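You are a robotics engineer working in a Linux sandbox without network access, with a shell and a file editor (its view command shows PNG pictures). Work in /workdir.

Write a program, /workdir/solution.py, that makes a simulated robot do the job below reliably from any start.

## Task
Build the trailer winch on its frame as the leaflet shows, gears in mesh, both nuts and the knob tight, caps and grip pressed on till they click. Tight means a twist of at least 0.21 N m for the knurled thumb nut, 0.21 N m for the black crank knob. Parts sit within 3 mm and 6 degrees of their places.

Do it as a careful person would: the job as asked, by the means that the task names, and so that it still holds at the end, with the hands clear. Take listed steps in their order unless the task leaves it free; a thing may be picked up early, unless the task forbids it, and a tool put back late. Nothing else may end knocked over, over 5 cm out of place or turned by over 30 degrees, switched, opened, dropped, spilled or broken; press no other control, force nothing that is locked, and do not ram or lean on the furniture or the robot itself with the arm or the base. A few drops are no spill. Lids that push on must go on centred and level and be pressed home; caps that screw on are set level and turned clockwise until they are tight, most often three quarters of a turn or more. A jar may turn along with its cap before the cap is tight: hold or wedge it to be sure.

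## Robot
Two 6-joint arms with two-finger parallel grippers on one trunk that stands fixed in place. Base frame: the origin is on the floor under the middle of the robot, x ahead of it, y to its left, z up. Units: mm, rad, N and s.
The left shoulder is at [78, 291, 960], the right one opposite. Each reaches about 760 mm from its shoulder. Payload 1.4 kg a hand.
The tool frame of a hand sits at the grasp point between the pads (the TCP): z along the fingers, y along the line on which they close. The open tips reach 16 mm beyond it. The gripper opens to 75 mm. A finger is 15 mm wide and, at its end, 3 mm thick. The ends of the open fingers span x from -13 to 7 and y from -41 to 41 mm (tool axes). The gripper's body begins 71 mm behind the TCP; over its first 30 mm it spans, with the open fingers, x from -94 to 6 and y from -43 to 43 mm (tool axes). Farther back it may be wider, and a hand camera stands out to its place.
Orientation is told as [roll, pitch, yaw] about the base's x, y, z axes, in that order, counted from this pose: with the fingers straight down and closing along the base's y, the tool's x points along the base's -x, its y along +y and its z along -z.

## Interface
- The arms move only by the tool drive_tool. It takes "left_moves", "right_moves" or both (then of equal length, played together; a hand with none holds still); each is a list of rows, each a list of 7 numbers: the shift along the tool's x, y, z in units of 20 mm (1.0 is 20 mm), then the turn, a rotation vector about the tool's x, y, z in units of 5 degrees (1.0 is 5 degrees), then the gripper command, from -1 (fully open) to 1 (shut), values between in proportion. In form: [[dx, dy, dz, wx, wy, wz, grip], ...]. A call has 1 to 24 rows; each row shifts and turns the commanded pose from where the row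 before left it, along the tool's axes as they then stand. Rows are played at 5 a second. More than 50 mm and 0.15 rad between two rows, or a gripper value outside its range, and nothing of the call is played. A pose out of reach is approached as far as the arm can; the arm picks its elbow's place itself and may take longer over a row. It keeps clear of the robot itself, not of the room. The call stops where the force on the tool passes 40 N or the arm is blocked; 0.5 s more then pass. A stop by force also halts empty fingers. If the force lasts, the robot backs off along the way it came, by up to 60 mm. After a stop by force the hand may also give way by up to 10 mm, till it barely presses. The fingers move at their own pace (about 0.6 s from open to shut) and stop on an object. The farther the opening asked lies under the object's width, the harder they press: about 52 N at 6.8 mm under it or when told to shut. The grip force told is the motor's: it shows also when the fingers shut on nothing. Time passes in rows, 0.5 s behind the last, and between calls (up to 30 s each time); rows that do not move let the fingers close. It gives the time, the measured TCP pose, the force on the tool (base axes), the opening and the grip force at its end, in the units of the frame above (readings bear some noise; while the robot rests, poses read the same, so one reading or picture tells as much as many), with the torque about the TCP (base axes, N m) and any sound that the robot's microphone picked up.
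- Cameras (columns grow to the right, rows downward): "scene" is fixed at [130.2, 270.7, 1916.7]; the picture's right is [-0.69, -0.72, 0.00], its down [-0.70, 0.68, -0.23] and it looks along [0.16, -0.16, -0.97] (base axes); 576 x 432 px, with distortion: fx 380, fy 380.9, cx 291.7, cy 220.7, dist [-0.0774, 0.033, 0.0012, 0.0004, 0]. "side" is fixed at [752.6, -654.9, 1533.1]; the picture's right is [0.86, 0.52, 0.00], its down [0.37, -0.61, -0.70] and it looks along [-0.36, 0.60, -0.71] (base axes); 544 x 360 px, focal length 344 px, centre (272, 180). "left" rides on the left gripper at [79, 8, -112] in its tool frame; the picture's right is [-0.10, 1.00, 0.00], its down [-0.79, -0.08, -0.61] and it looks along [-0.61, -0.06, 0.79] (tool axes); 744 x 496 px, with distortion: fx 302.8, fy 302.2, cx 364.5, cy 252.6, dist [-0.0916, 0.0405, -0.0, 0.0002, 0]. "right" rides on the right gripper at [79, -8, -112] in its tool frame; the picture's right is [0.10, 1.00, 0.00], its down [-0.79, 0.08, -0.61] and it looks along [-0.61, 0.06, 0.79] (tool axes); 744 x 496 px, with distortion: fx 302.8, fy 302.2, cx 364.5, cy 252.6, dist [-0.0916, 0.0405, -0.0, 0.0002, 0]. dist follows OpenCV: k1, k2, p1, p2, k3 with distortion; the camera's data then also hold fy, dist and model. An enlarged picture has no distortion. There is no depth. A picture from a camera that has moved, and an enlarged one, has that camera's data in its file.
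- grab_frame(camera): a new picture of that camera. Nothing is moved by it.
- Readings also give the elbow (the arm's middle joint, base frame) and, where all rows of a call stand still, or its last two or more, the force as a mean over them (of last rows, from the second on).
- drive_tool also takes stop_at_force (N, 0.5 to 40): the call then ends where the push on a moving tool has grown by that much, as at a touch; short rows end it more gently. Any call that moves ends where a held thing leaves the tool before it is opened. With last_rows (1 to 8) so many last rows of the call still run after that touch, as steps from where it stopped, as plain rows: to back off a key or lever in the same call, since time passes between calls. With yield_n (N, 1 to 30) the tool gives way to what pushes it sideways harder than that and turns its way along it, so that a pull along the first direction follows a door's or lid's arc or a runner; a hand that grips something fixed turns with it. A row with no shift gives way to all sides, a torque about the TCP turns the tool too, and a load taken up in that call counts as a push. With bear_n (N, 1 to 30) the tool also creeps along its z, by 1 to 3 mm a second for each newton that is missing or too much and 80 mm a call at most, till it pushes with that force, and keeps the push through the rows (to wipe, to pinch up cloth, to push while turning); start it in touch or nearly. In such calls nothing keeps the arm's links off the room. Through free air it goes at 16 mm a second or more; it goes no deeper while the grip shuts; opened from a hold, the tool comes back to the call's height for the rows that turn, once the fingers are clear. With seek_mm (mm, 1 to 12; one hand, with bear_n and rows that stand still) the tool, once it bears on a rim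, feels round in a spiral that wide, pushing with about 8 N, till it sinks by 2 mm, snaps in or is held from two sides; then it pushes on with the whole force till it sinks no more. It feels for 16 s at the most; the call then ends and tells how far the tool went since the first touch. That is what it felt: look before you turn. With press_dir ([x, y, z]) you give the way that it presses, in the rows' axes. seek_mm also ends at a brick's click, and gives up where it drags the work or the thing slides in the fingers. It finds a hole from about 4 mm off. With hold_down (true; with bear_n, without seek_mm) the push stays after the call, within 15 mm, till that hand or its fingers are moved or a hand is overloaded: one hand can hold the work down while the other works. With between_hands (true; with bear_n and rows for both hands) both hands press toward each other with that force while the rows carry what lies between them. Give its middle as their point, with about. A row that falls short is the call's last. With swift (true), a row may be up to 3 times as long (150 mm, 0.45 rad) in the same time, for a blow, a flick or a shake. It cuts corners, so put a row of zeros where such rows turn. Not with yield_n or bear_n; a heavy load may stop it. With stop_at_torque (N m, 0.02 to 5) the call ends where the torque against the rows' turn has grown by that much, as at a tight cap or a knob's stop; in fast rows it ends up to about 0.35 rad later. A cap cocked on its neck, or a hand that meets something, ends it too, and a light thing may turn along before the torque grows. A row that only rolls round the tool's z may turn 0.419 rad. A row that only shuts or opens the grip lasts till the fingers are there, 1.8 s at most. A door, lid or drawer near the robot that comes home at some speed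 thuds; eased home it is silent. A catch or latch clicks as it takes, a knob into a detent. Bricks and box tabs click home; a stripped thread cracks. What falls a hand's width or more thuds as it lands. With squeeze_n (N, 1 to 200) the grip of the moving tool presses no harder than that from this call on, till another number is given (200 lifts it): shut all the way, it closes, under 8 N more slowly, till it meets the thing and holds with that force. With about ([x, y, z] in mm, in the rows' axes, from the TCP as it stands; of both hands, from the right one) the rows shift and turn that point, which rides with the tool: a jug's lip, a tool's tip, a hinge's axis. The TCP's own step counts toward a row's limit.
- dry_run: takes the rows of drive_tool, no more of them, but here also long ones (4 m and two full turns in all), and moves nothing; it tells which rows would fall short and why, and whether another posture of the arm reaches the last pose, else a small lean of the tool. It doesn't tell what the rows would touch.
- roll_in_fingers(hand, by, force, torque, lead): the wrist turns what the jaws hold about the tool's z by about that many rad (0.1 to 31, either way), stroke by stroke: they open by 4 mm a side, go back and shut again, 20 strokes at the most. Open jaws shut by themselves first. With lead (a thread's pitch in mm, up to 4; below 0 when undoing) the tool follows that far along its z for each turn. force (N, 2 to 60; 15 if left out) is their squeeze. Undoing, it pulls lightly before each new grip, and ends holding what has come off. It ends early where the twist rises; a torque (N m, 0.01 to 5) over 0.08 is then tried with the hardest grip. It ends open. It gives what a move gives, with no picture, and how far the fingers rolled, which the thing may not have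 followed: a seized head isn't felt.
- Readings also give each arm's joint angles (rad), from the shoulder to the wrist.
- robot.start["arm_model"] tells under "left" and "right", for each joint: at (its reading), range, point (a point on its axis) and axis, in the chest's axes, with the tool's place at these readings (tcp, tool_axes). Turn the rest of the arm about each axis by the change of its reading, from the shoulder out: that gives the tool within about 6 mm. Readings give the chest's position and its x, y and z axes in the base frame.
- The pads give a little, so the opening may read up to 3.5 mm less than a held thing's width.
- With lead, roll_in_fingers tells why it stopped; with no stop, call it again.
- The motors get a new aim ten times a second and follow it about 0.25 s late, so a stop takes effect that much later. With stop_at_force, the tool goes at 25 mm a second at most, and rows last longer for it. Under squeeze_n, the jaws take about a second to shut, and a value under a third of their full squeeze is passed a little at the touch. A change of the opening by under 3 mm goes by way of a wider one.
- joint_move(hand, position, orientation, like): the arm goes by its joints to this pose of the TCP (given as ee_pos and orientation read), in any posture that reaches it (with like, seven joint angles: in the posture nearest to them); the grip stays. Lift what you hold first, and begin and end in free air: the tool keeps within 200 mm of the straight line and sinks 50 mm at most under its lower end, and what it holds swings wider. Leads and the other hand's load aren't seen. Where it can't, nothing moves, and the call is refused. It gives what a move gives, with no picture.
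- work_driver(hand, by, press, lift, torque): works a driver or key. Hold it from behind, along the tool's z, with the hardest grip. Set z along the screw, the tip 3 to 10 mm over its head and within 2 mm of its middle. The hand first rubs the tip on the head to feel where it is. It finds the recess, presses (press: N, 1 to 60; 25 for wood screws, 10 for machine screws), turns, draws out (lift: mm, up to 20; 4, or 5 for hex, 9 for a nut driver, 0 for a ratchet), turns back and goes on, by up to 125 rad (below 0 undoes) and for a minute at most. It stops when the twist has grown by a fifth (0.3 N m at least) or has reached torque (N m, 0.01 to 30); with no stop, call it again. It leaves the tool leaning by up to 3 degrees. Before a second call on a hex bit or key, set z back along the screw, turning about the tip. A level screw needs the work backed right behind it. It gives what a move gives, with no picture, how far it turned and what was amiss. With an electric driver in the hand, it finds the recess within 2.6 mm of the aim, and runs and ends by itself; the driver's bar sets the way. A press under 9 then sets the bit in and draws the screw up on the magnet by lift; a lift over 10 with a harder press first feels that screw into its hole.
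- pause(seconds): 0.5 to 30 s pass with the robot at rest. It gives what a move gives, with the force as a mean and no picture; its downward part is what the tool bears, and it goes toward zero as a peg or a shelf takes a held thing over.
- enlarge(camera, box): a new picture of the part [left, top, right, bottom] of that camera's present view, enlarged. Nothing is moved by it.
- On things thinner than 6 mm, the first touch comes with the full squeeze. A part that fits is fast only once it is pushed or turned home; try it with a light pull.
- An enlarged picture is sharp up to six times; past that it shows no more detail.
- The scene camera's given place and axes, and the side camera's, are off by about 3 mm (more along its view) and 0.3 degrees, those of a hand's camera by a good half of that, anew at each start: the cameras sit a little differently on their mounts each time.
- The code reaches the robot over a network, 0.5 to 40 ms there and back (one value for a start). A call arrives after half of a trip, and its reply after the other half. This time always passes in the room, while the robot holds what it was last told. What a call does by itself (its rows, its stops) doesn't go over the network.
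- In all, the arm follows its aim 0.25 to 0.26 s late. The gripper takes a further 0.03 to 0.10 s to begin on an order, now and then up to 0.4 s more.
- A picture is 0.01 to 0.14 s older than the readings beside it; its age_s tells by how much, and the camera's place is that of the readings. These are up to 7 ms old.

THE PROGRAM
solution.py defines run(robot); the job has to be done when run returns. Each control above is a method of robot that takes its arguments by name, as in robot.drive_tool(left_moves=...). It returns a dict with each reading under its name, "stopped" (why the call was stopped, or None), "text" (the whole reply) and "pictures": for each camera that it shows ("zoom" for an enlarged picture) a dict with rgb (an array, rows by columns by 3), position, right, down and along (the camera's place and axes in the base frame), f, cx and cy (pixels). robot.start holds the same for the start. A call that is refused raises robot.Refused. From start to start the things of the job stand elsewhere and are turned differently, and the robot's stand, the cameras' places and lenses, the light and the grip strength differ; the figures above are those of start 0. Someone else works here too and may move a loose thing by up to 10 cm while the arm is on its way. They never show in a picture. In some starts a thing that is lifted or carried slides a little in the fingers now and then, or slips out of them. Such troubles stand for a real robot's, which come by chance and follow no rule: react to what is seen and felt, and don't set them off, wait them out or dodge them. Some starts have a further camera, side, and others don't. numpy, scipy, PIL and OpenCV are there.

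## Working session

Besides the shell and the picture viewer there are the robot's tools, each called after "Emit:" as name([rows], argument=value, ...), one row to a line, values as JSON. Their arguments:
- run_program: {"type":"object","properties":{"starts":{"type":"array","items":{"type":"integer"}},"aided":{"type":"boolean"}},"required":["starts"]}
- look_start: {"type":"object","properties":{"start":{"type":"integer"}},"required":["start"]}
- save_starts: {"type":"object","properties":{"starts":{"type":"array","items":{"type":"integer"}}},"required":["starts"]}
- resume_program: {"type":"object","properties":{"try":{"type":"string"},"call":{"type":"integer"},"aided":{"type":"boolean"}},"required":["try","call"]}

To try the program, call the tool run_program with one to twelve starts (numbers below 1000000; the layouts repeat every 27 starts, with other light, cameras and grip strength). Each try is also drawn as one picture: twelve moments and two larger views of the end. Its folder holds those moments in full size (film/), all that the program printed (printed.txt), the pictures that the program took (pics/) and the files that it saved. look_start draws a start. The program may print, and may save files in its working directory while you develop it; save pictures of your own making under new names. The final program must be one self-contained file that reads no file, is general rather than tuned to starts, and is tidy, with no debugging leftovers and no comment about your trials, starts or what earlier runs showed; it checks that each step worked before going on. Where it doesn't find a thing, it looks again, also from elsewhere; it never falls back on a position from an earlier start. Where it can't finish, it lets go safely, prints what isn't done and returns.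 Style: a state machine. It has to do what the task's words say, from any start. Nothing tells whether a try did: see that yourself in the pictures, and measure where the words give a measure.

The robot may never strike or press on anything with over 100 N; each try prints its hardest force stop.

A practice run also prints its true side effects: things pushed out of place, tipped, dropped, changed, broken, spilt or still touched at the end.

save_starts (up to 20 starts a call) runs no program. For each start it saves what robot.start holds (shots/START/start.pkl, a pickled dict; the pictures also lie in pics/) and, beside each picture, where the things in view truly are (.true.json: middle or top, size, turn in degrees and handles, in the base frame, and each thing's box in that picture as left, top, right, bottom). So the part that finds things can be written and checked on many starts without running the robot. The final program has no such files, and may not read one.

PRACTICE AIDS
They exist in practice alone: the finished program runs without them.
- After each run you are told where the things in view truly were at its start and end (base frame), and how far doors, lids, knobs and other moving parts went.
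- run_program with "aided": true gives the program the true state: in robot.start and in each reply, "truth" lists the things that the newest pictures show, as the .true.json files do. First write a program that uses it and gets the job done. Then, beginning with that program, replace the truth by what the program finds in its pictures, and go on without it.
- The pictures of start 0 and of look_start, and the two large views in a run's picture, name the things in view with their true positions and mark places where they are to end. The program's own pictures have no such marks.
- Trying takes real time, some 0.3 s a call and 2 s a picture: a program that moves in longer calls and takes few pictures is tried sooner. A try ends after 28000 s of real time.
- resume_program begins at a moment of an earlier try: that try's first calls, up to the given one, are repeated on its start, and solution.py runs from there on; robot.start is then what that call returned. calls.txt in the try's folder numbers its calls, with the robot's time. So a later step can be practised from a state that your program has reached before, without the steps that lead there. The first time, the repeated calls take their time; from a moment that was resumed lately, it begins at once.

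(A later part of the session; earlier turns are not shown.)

Emit:
run_program(starts=[100,101,102,103,104,105,106,107,108,109,110,111], aided=true)

```text
start 100: the program ran to its end; ended at 9 s after 17 calls; force stops 0; side effects: none; picture: runs/027_start100/film.png
truly, at the start (base frame, mm): nylon thrust washer middle [334.0, 388.0, 760.0], turned -103.0 degrees; nylon thrust washer middle [322.0, 333.0, 760.0], turned -103.0 degrees; geared strap drum middle [584.0, 197.0, 765.0], turned 19.0 degrees; drum cheek middle [616.0, 376.0, 746.0], turned -5.0 degrees; pinion shaft middle [489.0, -30.0, 809.0], turned -96.0 degrees; ratchet ring middle [292.0, 83.0, 745.0], turned 157.0 degrees; red pawl middle [572.0, -60.0, 745.0], turned -178.0 degrees; spacer tube middle [497.0, -274.0, 775.0], turned -81.0 degrees; spacer tube middle [595.0, -212.0, 775.0], turned 50.0 degrees; upper side plate middle [463.0, 496.0, 756.0], turned -89.0 degrees; bronze bush middle [731.0, 493.0, 746.0], turned 174.0 degrees; winch crank middle [374.0, -82.0, 765.0], turned -24.0 degrees; knurled thumb nut middle [594.0, -274.0, 747.0], turned -8.0 degrees; knurled thumb nut middle [715.0, -103.0, 747.0], turned 33.0 degrees; black crank knob middle [352.0, 130.0, 748.0], turned 180.0 degrees; yellow pawl cap middle [569.0, 98.0, 746.0], turned 140.0 degrees
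truly, at the end (base frame, mm): nylon thrust washer middle [334.0, 388.0, 760.0], turned -103.0 degrees; nylon thrust washer middle [322.0, 333.0, 760.0], turned -103.0 degrees; geared strap drum middle [584.0, 197.0, 765.0], turned 19.0 degrees; drum cheek middle [616.0, 376.0, 746.0], turned -5.0 degrees; pinion shaft middle [489.0, -30.0, 809.0], turned -96.0 degrees; ratchet ring middle [292.0, 83.0, 745.0], turned 157.0 degrees; red pawl middle [572.0, -60.0, 745.0], turned -178.0 degrees; spacer tube middle [497.0, -274.0, 775.0], turned -81.0 degrees; spacer tube middle [595.0, -212.0, 775.0], turned 50.0 degrees; upper side plate middle [463.0, 496.0, 756.0], turned -89.0 degrees; bronze bush middle [731.0, 493.0, 746.0], turned 174.0 degrees; winch crank middle [374.0, -82.0, 765.0], turned -24.0 degrees; knurled thumb nut middle [594.0, -274.0, 747.0], turned -8.0 degrees; knurled thumb nut middle [715.0, -103.0, 747.0], turned 33.0 degrees; black crank knob middle [352.0, 130.0, 748.0], turned 180.0 degrees; yellow pawl cap middle [569.0, 98.0, 746.0], turned 140.0 degrees

start 101: the program ran to its end; ended at 8 s after 20 calls; force stops 0; side effects: none; picture: runs/027_start101/film.png
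truly, at the start (base frame, mm): nylon thrust washer middle [347.0, 302.0, 760.0], turned -92.0 degrees; nylon thrust washer middle [345.0, 246.0, 760.0], turned -92.0 degrees; geared strap drum middle [563.0, 278.0, 765.0], turned -106.0 degrees; drum cheek middle [543.0, 437.0, 746.0], turned 131.0 degrees; pinion shaft middle [602.0, -114.0, 809.0], turned -101.0 degrees; ratchet ring middle [328.0, 459.0, 745.0], turned -5.0 degrees; red pawl middle [592.0, -328.0, 745.0], turned 10.0 degrees; spacer tube middle [555.0, -215.0, 775.0], turned 126.0 degrees; spacer tube middle [639.0, -176.0, 775.0], turned -27.0 degrees; upper side plate middle [435.0, 365.0, 756.0], turned -90.0 degrees; bronze bush middle [433.0, 520.0, 746.0], turned -174.0 degrees; winch crank middle [385.0, -178.0, 765.0], turned 55.0 degrees; knurled thumb nut middle [322.0, -292.0, 747.0], turned -88.0 degrees; knurled thumb nut middle [591.0, 12.0, 747.0], turned -97.0 degrees; black crank knob middle [348.0, 33.0, 748.0], turned 132.0 degrees; yellow pawl cap middle [317.0, -350.0, 746.0], turned -158.0 degrees
truly, at the end (base frame, mm): nylon thrust washer middle [347.0, 302.0, 760.0], turned -92.0 degrees; nylon thrust washer middle [345.0, 246.0, 760.0], turned -92.0 degrees; geared strap drum middle [563.0, 278.0, 765.0], turned -106.0 degrees; drum cheek middle [543.0, 437.0, 746.0], turned 131.0 degrees; pinion shaft middle [602.0, -114.0, 809.0], turned -101.0 degrees; ratchet ring middle [328.0, 459.0, 745.0], turned -5.0 degrees; red pawl middle [592.0, -328.0, 745.0], turned 10.0 degrees; spacer tube middle [555.0, -215.0, 775.0], turned 126.0 degrees; spacer tube middle [639.0, -176.0, 775.0], turned -27.0 degrees; upper side plate middle [435.0, 365.0, 756.0], turned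 -90.0 degrees; bronze bush middle [433.0, 520.0, 746.0], turned -174.0 degrees; winch crank middle [385.0, -178.0, 765.0], turned 55.0 degrees; knurled thumb nut middle [322.0, -292.0, 747.0], turned -88.0 degrees; knurled thumb nut middle [591.0, 12.0, 747.0], turned -97.0 degrees; black crank knob middle [348.0, 33.0, 748.0], turned 132.0 degrees; yellow pawl cap middle [317.0, -350.0, 746.0], turned -158.0 degrees

start 102: the program ran to its end; ended at 10 s after 17 calls; force stops 0; side effects: none; picture: runs/027_start102/film.png
truly, at the start (base frame, mm): nylon thrust washer middle [356.0, 344.0, 760.0], turned -99.0 degrees; nylon thrust washer middle [347.0, 289.0, 760.0], turned -99.0 degrees; geared strap drum middle [334.0, 134.0, 765.0], turned 26.0 degrees; drum cheek middle [484.0, 515.0, 746.0], turned 133.0 degrees; pinion shaft middle [493.0, -139.0, 809.0], turned -92.0 degrees; ratchet ring middle [525.0, 240.0, 745.0], turned -61.0 degrees; red pawl middle [549.0, -285.0, 745.0], turned 52.0 degrees; spacer tube middle [372.0, -52.0, 775.0], turned 174.0 degrees; spacer tube middle [557.0, -363.0, 775.0], turned 67.0 degrees; upper side plate middle [437.0, 362.0, 756.0], turned -89.0 degrees; bronze bush middle [615.0, 433.0, 746.0], turned -11.0 degrees; winch crank middle [622.0, -233.0, 765.0], turned 85.0 degrees; knurled thumb nut middle [399.0, -122.0, 747.0], turned 20.0 degrees; knurled thumb nut middle [609.0, -19.0, 747.0], turned -44.0 degrees; black crank knob middle [544.0, -218.0, 748.0], turned 82.0 degrees; yellow pawl cap middle [443.0, -394.0, 746.0], turned -85.0 degrees
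truly, at the end (base frame, mm): nylon thrust washer middle [356.0, 344.0, 760.0], turned -99.0 degrees; nylon thrust washer middle [347.0, 289.0, 760.0], turned -99.0 degrees; geared strap drum middle [334.0, 134.0, 765.0], turned 26.0 degrees; drum cheek middle [484.0, 515.0, 746.0], turned 133.0 degrees; pinion shaft middle [493.0, -139.0, 809.0], turned -92.0 degrees; ratchet ring middle [525.0, 240.0, 745.0], turned -61.0 degrees; red pawl middle [549.0, -285.0, 745.0], turned 52.0 degrees; spacer tube middle [372.0, -52.0, 775.0], turned 174.0 degrees; spacer tube middle [557.0, -363.0, 775.0], turned 67.0 degrees; upper side plate middle [437.0, 362.0, 756.0], turned -89.0 degrees; bronze bush middle [615.0, 433.0, 746.0], turned -11.0 degrees; winch crank middle [622.0, -233.0, 765.0], turned 85.0 degrees; knurled thumb nut middle [399.0, -122.0, 747.0], turned 20.0 degrees; knurled thumb nut middle [609.0, -19.0, 747.0], turned -44.0 degrees; black crank knob middle [544.0, -218.0, 748.0], turned 82.0 degrees; yellow pawl cap middle [443.0, -394.0, 746.0], turned -85.0 degrees

start 103: the program ran to its end; ended at 9 s after 17 calls; force stops 0; side effects: none; picture: runs/027_start103/film.png
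truly, at the start (base frame, mm): nylon thrust washer middle [302.0, 389.0, 760.0], turned -102.0 degrees; nylon thrust washer middle [291.0, 334.0, 760.0], turned -102.0 degrees; geared strap drum middle [540.0, 306.0, 765.0], turned -98.0 degrees; drum cheek middle [420.0, 621.0, 746.0], turned 116.0 degrees; pinion shaft middle [434.0, -99.0, 809.0], turned -68.0 degrees; ratchet ring middle [301.0, 246.0, 745.0], turned 96.0 degrees; red pawl middle [422.0, -386.0, 745.0], turned 132.0 degrees; spacer tube middle [418.0, -166.0, 775.0], turned 128.0 degrees; spacer tube middle [285.0, -91.0, 775.0], turned -73.0 degrees; upper side plate middle [410.0, 414.0, 756.0], turned -95.0 degrees; bronze bush middle [268.0, 483.0, 746.0], turned -14.0 degrees; winch crank middle [274.0, 54.0, 765.0], turned 87.0 degrees; knurled thumb nut middle [287.0, -213.0, 747.0], turned 12.0 degrees; knurled thumb nut middle [402.0, -262.0, 747.0], turned -48.0 degrees; black crank knob middle [597.0, -201.0, 748.0], turned 55.0 degrees; yellow pawl cap middle [317.0, -47.0, 746.0], turned 158.0 degrees
truly, at the end (base frame, mm): nylon thrust washer middle [302.0, 389.0, 760.0], turned -102.0 degrees; nylon thrust washer middle [291.0, 334.0, 760.0], turned -102.0 degrees; geared strap drum middle [540.0, 306.0, 765.0], turned -98.0 degrees; drum cheek middle [420.0, 621.0, 746.0], turned 116.0 degrees; pinion shaft middle [434.0, -99.0, 809.0], turned -68.0 degrees; ratchet ring middle [301.0, 246.0, 745.0], turned 96.0 degrees; red pawl middle [422.0, -386.0, 745.0], turned 132.0 degrees; spacer tube middle [418.0, -166.0, 775.0], turned 128.0 degrees; spacer tube middle [285.0, -91.0, 775.0], turned -73.0 degrees; upper side plate middle [410.0, 414.0, 756.0], turned -95.0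 degrees; bronze bush middle [268.0, 483.0, 746.0], turned -14.0 degrees; winch crank middle [274.0, 54.0, 765.0], turned 87.0 degrees; knurled thumb nut middle [287.0, -213.0, 747.0], turned 12.0 degrees; knurled thumb nut middle [402.0, -262.0, 747.0], turned -48.0 degrees; black crank knob middle [597.0, -201.0, 748.0], turned 55.0 degrees; yellow pawl cap middle [317.0, -47.0, 746.0], turned 158.0 degrees

start 104: the program ran to its end; ended at 9 s after 15 calls; force stops 0; side effects: none; picture: runs/027_start104/film.png
truly, at the start (base frame, mm): nylon thrust washer middle [406.0, 337.0, 760.0], turned -87.0 degrees; nylon thrust washer middle [409.0, 281.0, 760.0], turned -87.0 degrees; geared strap drum middle [403.0, 151.0, 765.0], turned -92.0 degrees; drum cheek middle [480.0, 576.0, 746.0], turned 77.0 degrees; pinion shaft middle [522.0, -145.0, 809.0], turned -108.0 degrees; ratchet ring middle [626.0, 90.0, 745.0], turned -62.0 degrees; red pawl middle [705.0, -236.0, 745.0], turned -132.0 degrees; spacer tube middle [710.0, -305.0, 775.0], turned 76.0 degrees; spacer tube middle [691.0, 142.0, 775.0], turned -47.0 degrees; upper side plate middle [525.0, 367.0, 756.0], turned -62.0 degrees; bronze bush middle [690.0, 400.0, 746.0], turned -80.0 degrees; winch crank middle [661.0, -107.0, 765.0], turned -58.0 degrees; knurled thumb nut middle [358.0, 15.0, 747.0], turned 78.0 degrees; knurled thumb nut middle [364.0, -98.0, 747.0], turned -180.0 degrees; black crank knob middle [418.0, 61.0, 748.0], turned 169.0 degrees; yellow pawl cap middle [412.0, -107.0, 746.0], turned 116.0 degrees
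truly, at the end (base frame, mm): nylon thrust washer middle [406.0, 337.0, 760.0], turned -87.0 degrees; nylon thrust washer middle [409.0, 281.0, 760.0], turned -87.0 degrees; geared strap drum middle [403.0, 151.0, 765.0], turned -92.0 degrees; drum cheek middle [480.0, 576.0, 746.0], turned 77.0 degrees; pinion shaft middle [522.0, -145.0, 809.0], turned -108.0 degrees; ratchet ring middle [626.0, 90.0, 745.0], turned -62.0 degrees; red pawl middle [705.0, -236.0, 745.0], turned -132.0 degrees; spacer tube middle [710.0, -305.0, 775.0], turned 76.0 degrees; spacer tube middle [691.0, 142.0, 775.0], turned -47.0 degrees; upper side plate middle [525.0, 367.0, 756.0], turned -62.0 degrees; bronze bush middle [690.0, 400.0, 746.0], turned -80.0 degrees; winch crank middle [661.0, -107.0, 765.0], turned -58.0 degrees; knurled thumb nut middle [358.0, 15.0, 747.0], turned 78.0 degrees; knurled thumb nut middle [364.0, -98.0, 747.0], turned -180.0 degrees; black crank knob middle [418.0, 61.0, 748.0], turned 169.0 degrees; yellow pawl cap middle [412.0, -107.0, 746.0], turned 116.0 degrees

start 105: the program ran to its end; ended at 9 s after 17 calls; force stops 0; side effects: none; picture: runs/027_start105/film.png
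truly, at the start (base frame, mm): nylon thrust washer middle [384.0, 416.0, 760.0], turned -79.0 degrees; nylon thrust washer middle [395.0, 361.0, 760.0], turned -79.0 degrees; geared strap drum middle [619.0, 350.0, 765.0], turned -108.0 degrees; drum cheek middle [666.0, 556.0, 746.0], turned -23.0 degrees; pinion shaft middle [652.0, 9.0, 809.0], turned -79.0 degrees; ratchet ring middle [472.0, 658.0, 745.0], turned 59.0 degrees; red pawl middle [496.0, -351.0, 745.0], turned -88.0 degrees; spacer tube middle [515.0, -228.0, 775.0], turned -57.0 degrees; spacer tube middle [386.0, 126.0, 775.0], turned -100.0 degrees; upper side plate middle [484.0, 482.0, 756.0], turned -80.0 degrees; bronze bush middle [351.0, 574.0, 746.0], turned 83.0 degrees; winch crank middle [467.0, -128.0, 765.0], turned 54.0 degrees; knurled thumb nut middle [407.0, 39.0, 747.0], turned 83.0 degrees; knurled thumb nut middle [475.0, -286.0, 747.0], turned -147.0 degrees; black crank knob middle [363.0, -267.0, 748.0], turned 87.0 degrees; yellow pawl cap middle [602.0, -249.0, 746.0], turned -48.0 degrees
truly, at the end (base frame, mm): nylon thrust washer middle [384.0, 416.0, 760.0], turned -79.0 degrees; nylon thrust washer middle [395.0, 361.0, 760.0], turned -79.0 degrees; geared strap drum middle [619.0, 350.0, 765.0], turned -108.0 degrees; drum cheek middle [666.0, 556.0, 746.0], turned -23.0 degrees; pinion shaft middle [652.0, 9.0, 809.0], turned -79.0 degrees; ratchet ring middle [472.0, 658.0, 745.0], turned 59.0 degrees; red pawl middle [496.0, -351.0, 745.0], turned -88.0 degrees; spacer tube middle [515.0, -228.0, 775.0], turned -57.0 degrees; spacer tube middle [386.0, 126.0, 775.0], turned -100.0 degrees; upper side plate middle [484.0, 482.0, 756.0], turned -80.0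 degrees; bronze bush middle [351.0, 574.0, 746.0], turned 83.0 degrees; winch crank middle [467.0, -128.0, 765.0], turned 54.0 degrees; knurled thumb nut middle [407.0, 39.0, 747.0], turned 83.0 degrees; knurled thumb nut middle [475.0, -286.0, 747.0], turned -147.0 degrees; black crank knob middle [363.0, -267.0, 748.0], turned 87.0 degrees; yellow pawl cap middle [602.0, -249.0, 746.0], turned -48.0 degrees

start 106: the program ran to its end; ended at 8 s after 17 calls; force stops 0; side effects: none; picture: runs/027_start106/film.png
truly, at the start (base frame, mm): nylon thrust washer middle [356.0, 368.0, 760.0], turned -98.0 degrees; nylon thrust washer middle [348.0, 313.0, 760.0], turned -98.0 degrees; geared strap drum middle [347.0, 189.0, 765.0], turned 6.0 degrees; drum cheek middle [728.0, 442.0, 746.0], turned 45.0 degrees; pinion shaft middle [503.0, -84.0, 809.0], turned -66.0 degrees; ratchet ring middle [616.0, 238.0, 745.0], turned 88.0 degrees; red pawl middle [377.0, 30.0, 745.0], turned 86.0 degrees; spacer tube middle [405.0, -186.0, 775.0], turned -22.0 degrees; spacer tube middle [681.0, 43.0, 775.0], turned 142.0 degrees; upper side plate middle [461.0, 460.0, 756.0], turned -91.0 degrees; bronze bush middle [318.0, 492.0, 746.0], turned -150.0 degrees; winch crank middle [591.0, -217.0, 765.0], turned -91.0 degrees; knurled thumb nut middle [397.0, -92.0, 747.0], turned -42.0 degrees; knurled thumb nut middle [376.0, -304.0, 747.0], turned 39.0 degrees; black crank knob middle [305.0, -159.0, 748.0], turned -163.0 degrees; yellow pawl cap middle [329.0, 93.0, 746.0], turned 170.0 degrees
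truly, at the end (base frame, mm): nylon thrust washer middle [356.0, 368.0, 760.0], turned -98.0 degrees; nylon thrust washer middle [348.0, 313.0, 760.0], turned -98.0 degrees; geared strap drum middle [347.0, 189.0, 765.0], turned 6.0 degrees; drum cheek middle [728.0, 442.0, 746.0], turned 45.0 degrees; pinion shaft middle [503.0, -84.0, 809.0], turned -66.0 degrees; ratchet ring middle [616.0, 238.0, 745.0], turned 88.0 degrees; red pawl middle [377.0, 30.0, 745.0], turned 86.0 degrees; spacer tube middle [405.0, -186.0, 775.0], turned -22.0 degrees; spacer tube middle [681.0, 43.0, 775.0], turned 142.0 degrees; upper side plate middle [461.0, 460.0, 756.0], turned -91.0 degrees; bronze bush middle [318.0, 492.0, 746.0], turned -150.0 degrees; winch crank middle [591.0, -217.0, 765.0], turned -91.0 degrees; knurled thumb nut middle [397.0, -92.0, 747.0], turned -42.0 degrees; knurled thumb nut middle [376.0, -304.0, 747.0], turned 39.0 degrees; black crank knob middle [305.0, -159.0, 748.0], turned -163.0 degrees; yellow pawl cap middle [329.0, 93.0, 746.0], turned 170.0 degrees

start 107: the program ran to its end; ended at 7 s after 19 calls; force stops 0; side effects: none; picture: runs/027_start107/film.png
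truly, at the start (base frame, mm): nylon thrust washer middle [365.0, 480.0, 760.0], turned -82.0 degrees; nylon thrust washer middle [372.0, 425.0, 760.0], turned -82.0 degrees; geared strap drum middle [614.0, 441.0, 765.0], turned 52.0 degrees; drum cheek middle [534.0, 701.0, 746.0], turned -126.0 degrees; pinion shaft middle [690.0, 92.0, 809.0], turned -110.0 degrees; ratchet ring middle [383.0, 724.0, 745.0], turned 38.0 degrees; red pawl middle [686.0, -113.0, 745.0], turned -83.0 degrees; spacer tube middle [401.0, -283.0, 775.0], turned -63.0 degrees; spacer tube middle [586.0, -197.0, 775.0], turned -142.0 degrees; upper side plate middle [481.0, 520.0, 756.0], turned -93.0 degrees; bronze bush middle [374.0, 601.0, 746.0], turned -25.0 degrees; winch crank middle [495.0, -116.0, 765.0], turned 80.0 degrees; knurled thumb nut middle [430.0, -5.0, 747.0], turned -171.0 degrees; knurled thumb nut middle [377.0, 248.0, 747.0], turned 7.0 degrees; black crank knob middle [414.0, 185.0, 748.0], turned 172.0 degrees; yellow pawl cap middle [659.0, -12.0, 746.0], turned -63.0 degrees
truly, at the end (base frame, mm): nylon thrust washer middle [365.0, 480.0, 760.0], turned -82.0 degrees; nylon thrust washer middle [372.0, 425.0, 760.0], turned -82.0 degrees; geared strap drum middle [614.0, 441.0, 765.0], turned 52.0 degrees; drum cheek middle [534.0, 701.0, 746.0], turned -126.0 degrees; pinion shaft middle [690.0, 92.0, 809.0], turned -110.0 degrees; ratchet ring middle [383.0, 724.0, 745.0], turned 38.0 degrees; red pawl middle [686.0, -113.0, 745.0], turned -83.0 degrees; spacer tube middle [401.0, -283.0, 775.0], turned -63.0 degrees; spacer tube middle [586.0, -197.0, 775.0], turned -142.0 degrees; upper side plate middle [481.0, 520.0, 756.0], turned -93.0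 degrees; bronze bush middle [374.0, 601.0, 746.0], turned -25.0 degrees; winch crank middle [495.0, -116.0, 765.0], turned 80.0 degrees; knurled thumb nut middle [430.0, -5.0, 747.0], turned -171.0 degrees; knurled thumb nut middle [377.0, 248.0, 747.0], turned 7.0 degrees; black crank knob middle [414.0, 185.0, 748.0], turned 172.0 degrees; yellow pawl cap middle [659.0, -12.0, 746.0], turned -63.0 degrees

start 108: the program ran to its end; ended at 9 s after 17 calls; force stops 0; side effects: none; picture: runs/027_start108/film.png
truly, at the start (base frame, mm): nylon thrust washer middle [337.0, 473.0, 760.0], turned -88.0 degrees; nylon thrust washer middle [338.0, 417.0, 760.0], turned -88.0 degrees; geared strap drum middle [599.0, 124.0, 765.0], turned -6.0 degrees; drum cheek middle [596.0, 284.0, 746.0], turned -173.0 degrees; pinion shaft middle [559.0, -45.0, 809.0], turned -128.0 degrees; ratchet ring middle [322.0, 553.0, 745.0], turned -22.0 degrees; red pawl middle [623.0, -127.0, 745.0], turned 139.0 degrees; spacer tube middle [362.0, 0.0, 775.0], turned -31.0 degrees; spacer tube middle [400.0, -257.0, 775.0], turned 161.0 degrees; upper side plate middle [442.0, 514.0, 756.0], turned -78.0 degrees; bronze bush middle [365.0, 255.0, 746.0], turned 122.0 degrees; winch crank middle [493.0, -199.0, 765.0], turned -69.0 degrees; knurled thumb nut middle [433.0, -45.0, 747.0], turned -30.0 degrees; knurled thumb nut middle [636.0, 4.0, 747.0], turned 112.0 degrees; black crank knob middle [553.0, -373.0, 748.0], turned 40.0 degrees; yellow pawl cap middle [442.0, -303.0, 746.0], turned -103.0 degrees
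truly, at the end (base frame, mm): nylon thrust washer middle [337.0, 473.0, 760.0], turned -88.0 degrees; nylon thrust washer middle [338.0, 417.0, 760.0], turned -88.0 degrees; geared strap drum middle [599.0, 124.0, 765.0], turned -6.0 degrees; drum cheek middle [596.0, 284.0, 746.0], turned -173.0 degrees; pinion shaft middle [559.0, -45.0, 809.0], turned -128.0 degrees; ratchet ring middle [322.0, 553.0, 745.0], turned -22.0 degrees; red pawl middle [623.0, -127.0, 745.0], turned 139.0 degrees; spacer tube middle [362.0, 0.0, 775.0], turned -31.0 degrees; spacer tube middle [400.0, -257.0, 775.0], turned 161.0 degrees; upper side plate middle [442.0, 514.0, 756.0], turned -78.0 degrees; bronze bush middle [365.0, 255.0, 746.0], turned 122.0 degrees; winch crank middle [493.0, -199.0, 765.0], turned -69.0 degrees; knurled thumb nut middle [433.0, -45.0, 747.0], turned -30.0 degrees; knurled thumb nut middle [636.0, 4.0, 747.0], turned 112.0 degrees; black crank knob middle [553.0, -373.0, 748.0], turned 40.0 degrees; yellow pawl cap middle [442.0, -303.0, 746.0], turned -103.0 degrees

start 109: the program ran to its end; ended at 9 s after 20 calls; force stops 0; side effects: none; picture: runs/027_start109/film.png
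truly, at the start (base frame, mm): nylon thrust washer middle [352.0, 271.0, 760.0], turned -95.0 degrees; nylon thrust washer middle [347.0, 215.0, 760.0], turned -95.0 degrees; geared strap drum middle [343.0, 65.0, 765.0], turned -62.0 degrees; drum cheek middle [681.0, 391.0, 746.0], turned 65.0 degrees; pinion shaft middle [511.0, -220.0, 809.0], turned -80.0 degrees; ratchet ring middle [375.0, 466.0, 745.0], turned 110.0 degrees; red pawl middle [585.0, -145.0, 745.0], turned 159.0 degrees; spacer tube middle [328.0, -44.0, 775.0], turned -157.0 degrees; spacer tube middle [558.0, -380.0, 775.0], turned -124.0 degrees; upper side plate middle [453.0, 294.0, 756.0], turned -80.0 degrees; bronze bush middle [358.0, 385.0, 746.0], turned -43.0 degrees; winch crank middle [381.0, -380.0, 765.0], turned 151.0 degrees; knurled thumb nut middle [446.0, -255.0, 747.0], turned 63.0 degrees; knurled thumb nut middle [616.0, -388.0, 747.0], turned -17.0 degrees; black crank knob middle [626.0, -233.0, 748.0], turned 72.0 degrees; yellow pawl cap middle [385.0, -451.0, 746.0], turned -26.0 degrees
truly, at the end (base frame, mm): nylon thrust washer middle [352.0, 271.0, 760.0], turned -95.0 degrees; nylon thrust washer middle [347.0, 215.0, 760.0], turned -95.0 degrees; geared strap drum middle [343.0, 65.0, 765.0], turned -62.0 degrees; drum cheek middle [681.0, 391.0, 746.0], turned 65.0 degrees; pinion shaft middle [511.0, -220.0, 809.0], turned -80.0 degrees; ratchet ring middle [375.0, 466.0, 745.0], turned 110.0 degrees; red pawl middle [585.0, -145.0, 745.0], turned 159.0 degrees; spacer tube middle [328.0, -44.0, 775.0], turned -157.0 degrees; spacer tube middle [558.0, -380.0, 775.0], turned -124.0 degrees; upper side plate middle [453.0, 294.0, 756.0], turned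 -80.0 degrees; bronze bush middle [358.0, 385.0, 746.0], turned -43.0 degrees; winch crank middle [381.0, -380.0, 765.0], turned 151.0 degrees; knurled thumb nut middle [446.0, -255.0, 747.0], turned 63.0 degrees; knurled thumb nut middle [616.0, -388.0, 747.0], turned -17.0 degrees; black crank knob middle [626.0, -233.0, 748.0], turned 72.0 degrees; yellow pawl cap middle [385.0, -451.0, 746.0], turned -26.0 degrees

start 110: the program ran to its end; ended at 9 s after 15 calls; force stops 0; side effects: none; picture: runs/027_start110/film.png
truly, at the start (base frame, mm): nylon thrust washer middle [319.0, 336.0, 760.0], turned -114.0 degrees; nylon thrust washer middle [297.0, 285.0, 760.0], turned -114.0 degrees; geared strap drum middle [299.0, 80.0, 765.0], turned -43.0 degrees; drum cheek middle [602.0, 244.0, 746.0], turned 99.0 degrees; pinion shaft middle [488.0, -184.0, 809.0], turned -80.0 degrees; ratchet ring middle [269.0, 429.0, 745.0], turned 118.0 degrees; red pawl middle [576.0, -211.0, 745.0], turned -48.0 degrees; spacer tube middle [429.0, -391.0, 775.0], turned -121.0 degrees; spacer tube middle [615.0, -331.0, 775.0], turned 117.0 degrees; upper side plate middle [417.0, 343.0, 756.0], turned -103.0 degrees; bronze bush middle [361.0, 545.0, 746.0], turned 120.0 degrees; winch crank middle [376.0, -228.0, 765.0], turned -68.0 degrees; knurled thumb nut middle [529.0, -78.0, 747.0], turned -178.0 degrees; knurled thumb nut middle [441.0, -340.0, 747.0], turned -167.0 degrees; black crank knob middle [546.0, -370.0, 748.0], turned 76.0 degrees; yellow pawl cap middle [573.0, -481.0, 746.0], turned -137.0 degrees
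truly, at the end (base frame, mm): nylon thrust washer middle [319.0, 336.0, 760.0], turned -114.0 degrees; nylon thrust washer middle [297.0, 285.0, 760.0], turned -114.0 degrees; geared strap drum middle [299.0, 80.0, 765.0], turned -43.0 degrees; drum cheek middle [602.0, 244.0, 746.0], turned 99.0 degrees; pinion shaft middle [488.0, -184.0, 809.0], turned -80.0 degrees; ratchet ring middle [269.0, 429.0, 745.0], turned 118.0 degrees; red pawl middle [576.0, -211.0, 745.0], turned -48.0 degrees; spacer tube middle [429.0, -391.0, 775.0], turned -121.0 degrees; spacer tube middle [615.0, -331.0, 775.0], turned 117.0 degrees; upper side plate middle [417.0, 343.0, 756.0], turned -103.0 degrees; bronze bush middle [361.0, 545.0, 746.0], turned 120.0 degrees; winch crank middle [376.0, -228.0, 765.0], turned -68.0 degrees; knurled thumb nut middle [529.0, -78.0, 747.0], turned -178.0 degrees; knurled thumb nut middle [441.0, -340.0, 747.0], turned -167.0 degrees; black crank knob middle [546.0, -370.0, 748.0], turned 76.0 degrees; yellow pawl cap middle [573.0, -481.0, 746.0], turned -137.0 degrees

start 111: the program ran to its end; ended at 9 s after 16 calls; force stops 0; side effects: none; picture: runs/027_start111/film.png
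truly, at the start (base frame, mm): nylon thrust washer middle [324.0, 256.0, 760.0], turned -79.0 degrees; nylon thrust washer middle [335.0, 201.0, 760.0], turned -79.0 degrees; geared strap drum middle [602.0, 155.0, 765.0], turned -7.0 degrees; drum cheek middle [620.0, 336.0, 746.0], turned 115.0 degrees; pinion shaft middle [523.0, -190.0, 809.0], turned -121.0 degrees; ratchet ring middle [326.0, 85.0, 745.0], turned -18.0 degrees; red pawl middle [418.0, -336.0, 745.0], turned 147.0 degrees; spacer tube middle [373.0, -7.0, 775.0], turned 81.0 degrees; spacer tube middle [366.0, -311.0, 775.0], turned 1.0 degrees; upper side plate middle [422.0, 372.0, 756.0], turned -92.0 degrees; bronze bush middle [349.0, 470.0, 746.0], turned -128.0 degrees; winch crank middle [404.0, -188.0, 765.0], turned 97.0 degrees; knurled thumb nut middle [602.0, -154.0, 747.0], turned 162.0 degrees; knurled thumb nut middle [572.0, -279.0, 747.0], turned 117.0 degrees; black crank knob middle [512.0, -323.0, 748.0], turned -123.0 degrees; yellow pawl cap middle [461.0, -187.0, 746.0], turned -99.0 degrees
truly, at the end (base frame, mm): nylon thrust washer middle [324.0, 256.0, 760.0], turned -79.0 degrees; nylon thrust washer middle [335.0, 201.0, 760.0], turned -79.0 degrees; geared strap drum middle [602.0, 155.0, 765.0], turned -7.0 degrees; drum cheek middle [620.0, 336.0, 746.0], turned 115.0 degrees; pinion shaft middle [523.0, -190.0, 809.0], turned -121.0 degrees; ratchet ring middle [326.0, 85.0, 745.0], turned -18.0 degrees; red pawl middle [418.0, -336.0, 745.0], turned 147.0 degrees; spacer tube middle [373.0, -7.0, 775.0], turned 81.0 degrees; spacer tube middle [366.0, -311.0, 775.0], turned 1.0 degrees; upper side plate middle [422.0, 372.0, 756.0], turned -92.0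 degrees; bronze bush middle [349.0, 470.0, 746.0], turned -128.0 degrees; winch crank middle [404.0, -188.0, 765.0], turned 97.0 degrees; knurled thumb nut middle [602.0, -154.0, 747.0], turned 162.0 degrees; knurled thumb nut middle [572.0, -279.0, 747.0], turned 117.0 degrees; black crank knob middle [512.0, -323.0, 748.0], turned -123.0 degrees; yellow pawl cap middle [461.0, -187.0, 746.0], turned -99.0 degrees
```

```bash
cd /workdir; ls; ls dev src runs | head -150; wc -l src/*.py
```

```text
dev
pics
runs
shots
solution.py
src
start0
view
dev:
__pycache__
arm0.py
bias.py
c1.py
c2.py
c3.py
c4.py
cam.py
drv.py
drv2.py
drv3.py
ed.py
fake.py
fing.py
g1.py
hook.py
ins.py
kin.py
leaf.py
m1.py
m2.py
m3.py
maps
n.sh
obs.py
ortho.py
p1.py
p2.py
q1.py
q2.py
q3.py
q4.py
q5.py
q6.py
q7.py
q8.py
r1.py
r2.py
r3.py
r4.py
r5.py
r6.py
r7.py
rp.py
s1.py
s2.py
sheet.py
shp.py
src_023
src_026
t1.pkl
t1.py
t2.py
t3.pkl
t3.py
t4.py
t5.py
t6.py
t7.py
t8.py
t9.py
tune.py
util.py
w.sh
worlds

runs:
003_start0
004_start0
005_start0
006_start0
006_start1
006_start2
006_start3
007_start0
007_start2
008_start0
008_start1
008_start2
008_start3
009_start1
009_start2
010_start1
010_start2
011_start12
011_start14
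011_start18
011_start19
011_start2
011_start25
011_start5
011_start8
011_start9
012_start0
012_start1
012_start2
012_start5
013_start0
014_start0
015_start0
015_start1
015_start2
016_start0
016_start2
016_start3
017_start0
017_start1
017_start2
017_start3
018_start0
018_start1
018_start2
018_start5
019_start0
019_start1
019_start2
019_start5
020_start2
021_start2
022_start0
022_start1
022_start18
022_start2
022_start5
022_start9
023_start0
023_start1
023_start14
023_start18
023_start19
023_start25
023_start3
023_start4
023_start6
023_start9
024_start0
024_start14
024_start18
024_start2
024_start9
025_start14
025_start18
025_start4
025_start9
026_start10
026_start11
026_start12
026_start13
026_start14
   156 src/a_geometry.py
   178 src/b_shapes.py
   185 src/c_parts.py
   224 src/d_vision.py
   178 src/e_survey.py
    64 src/f_tracker.py
   356 src/g_arm.py
   257 src/h_scene.py
   157 src/i_routes.py
   315 src/j_plans.py
    80 src/k_steps.py
   336 src/l_skills.py
   231 src/m_fastening.py
   221 src/n_main.py
  2938 total
```

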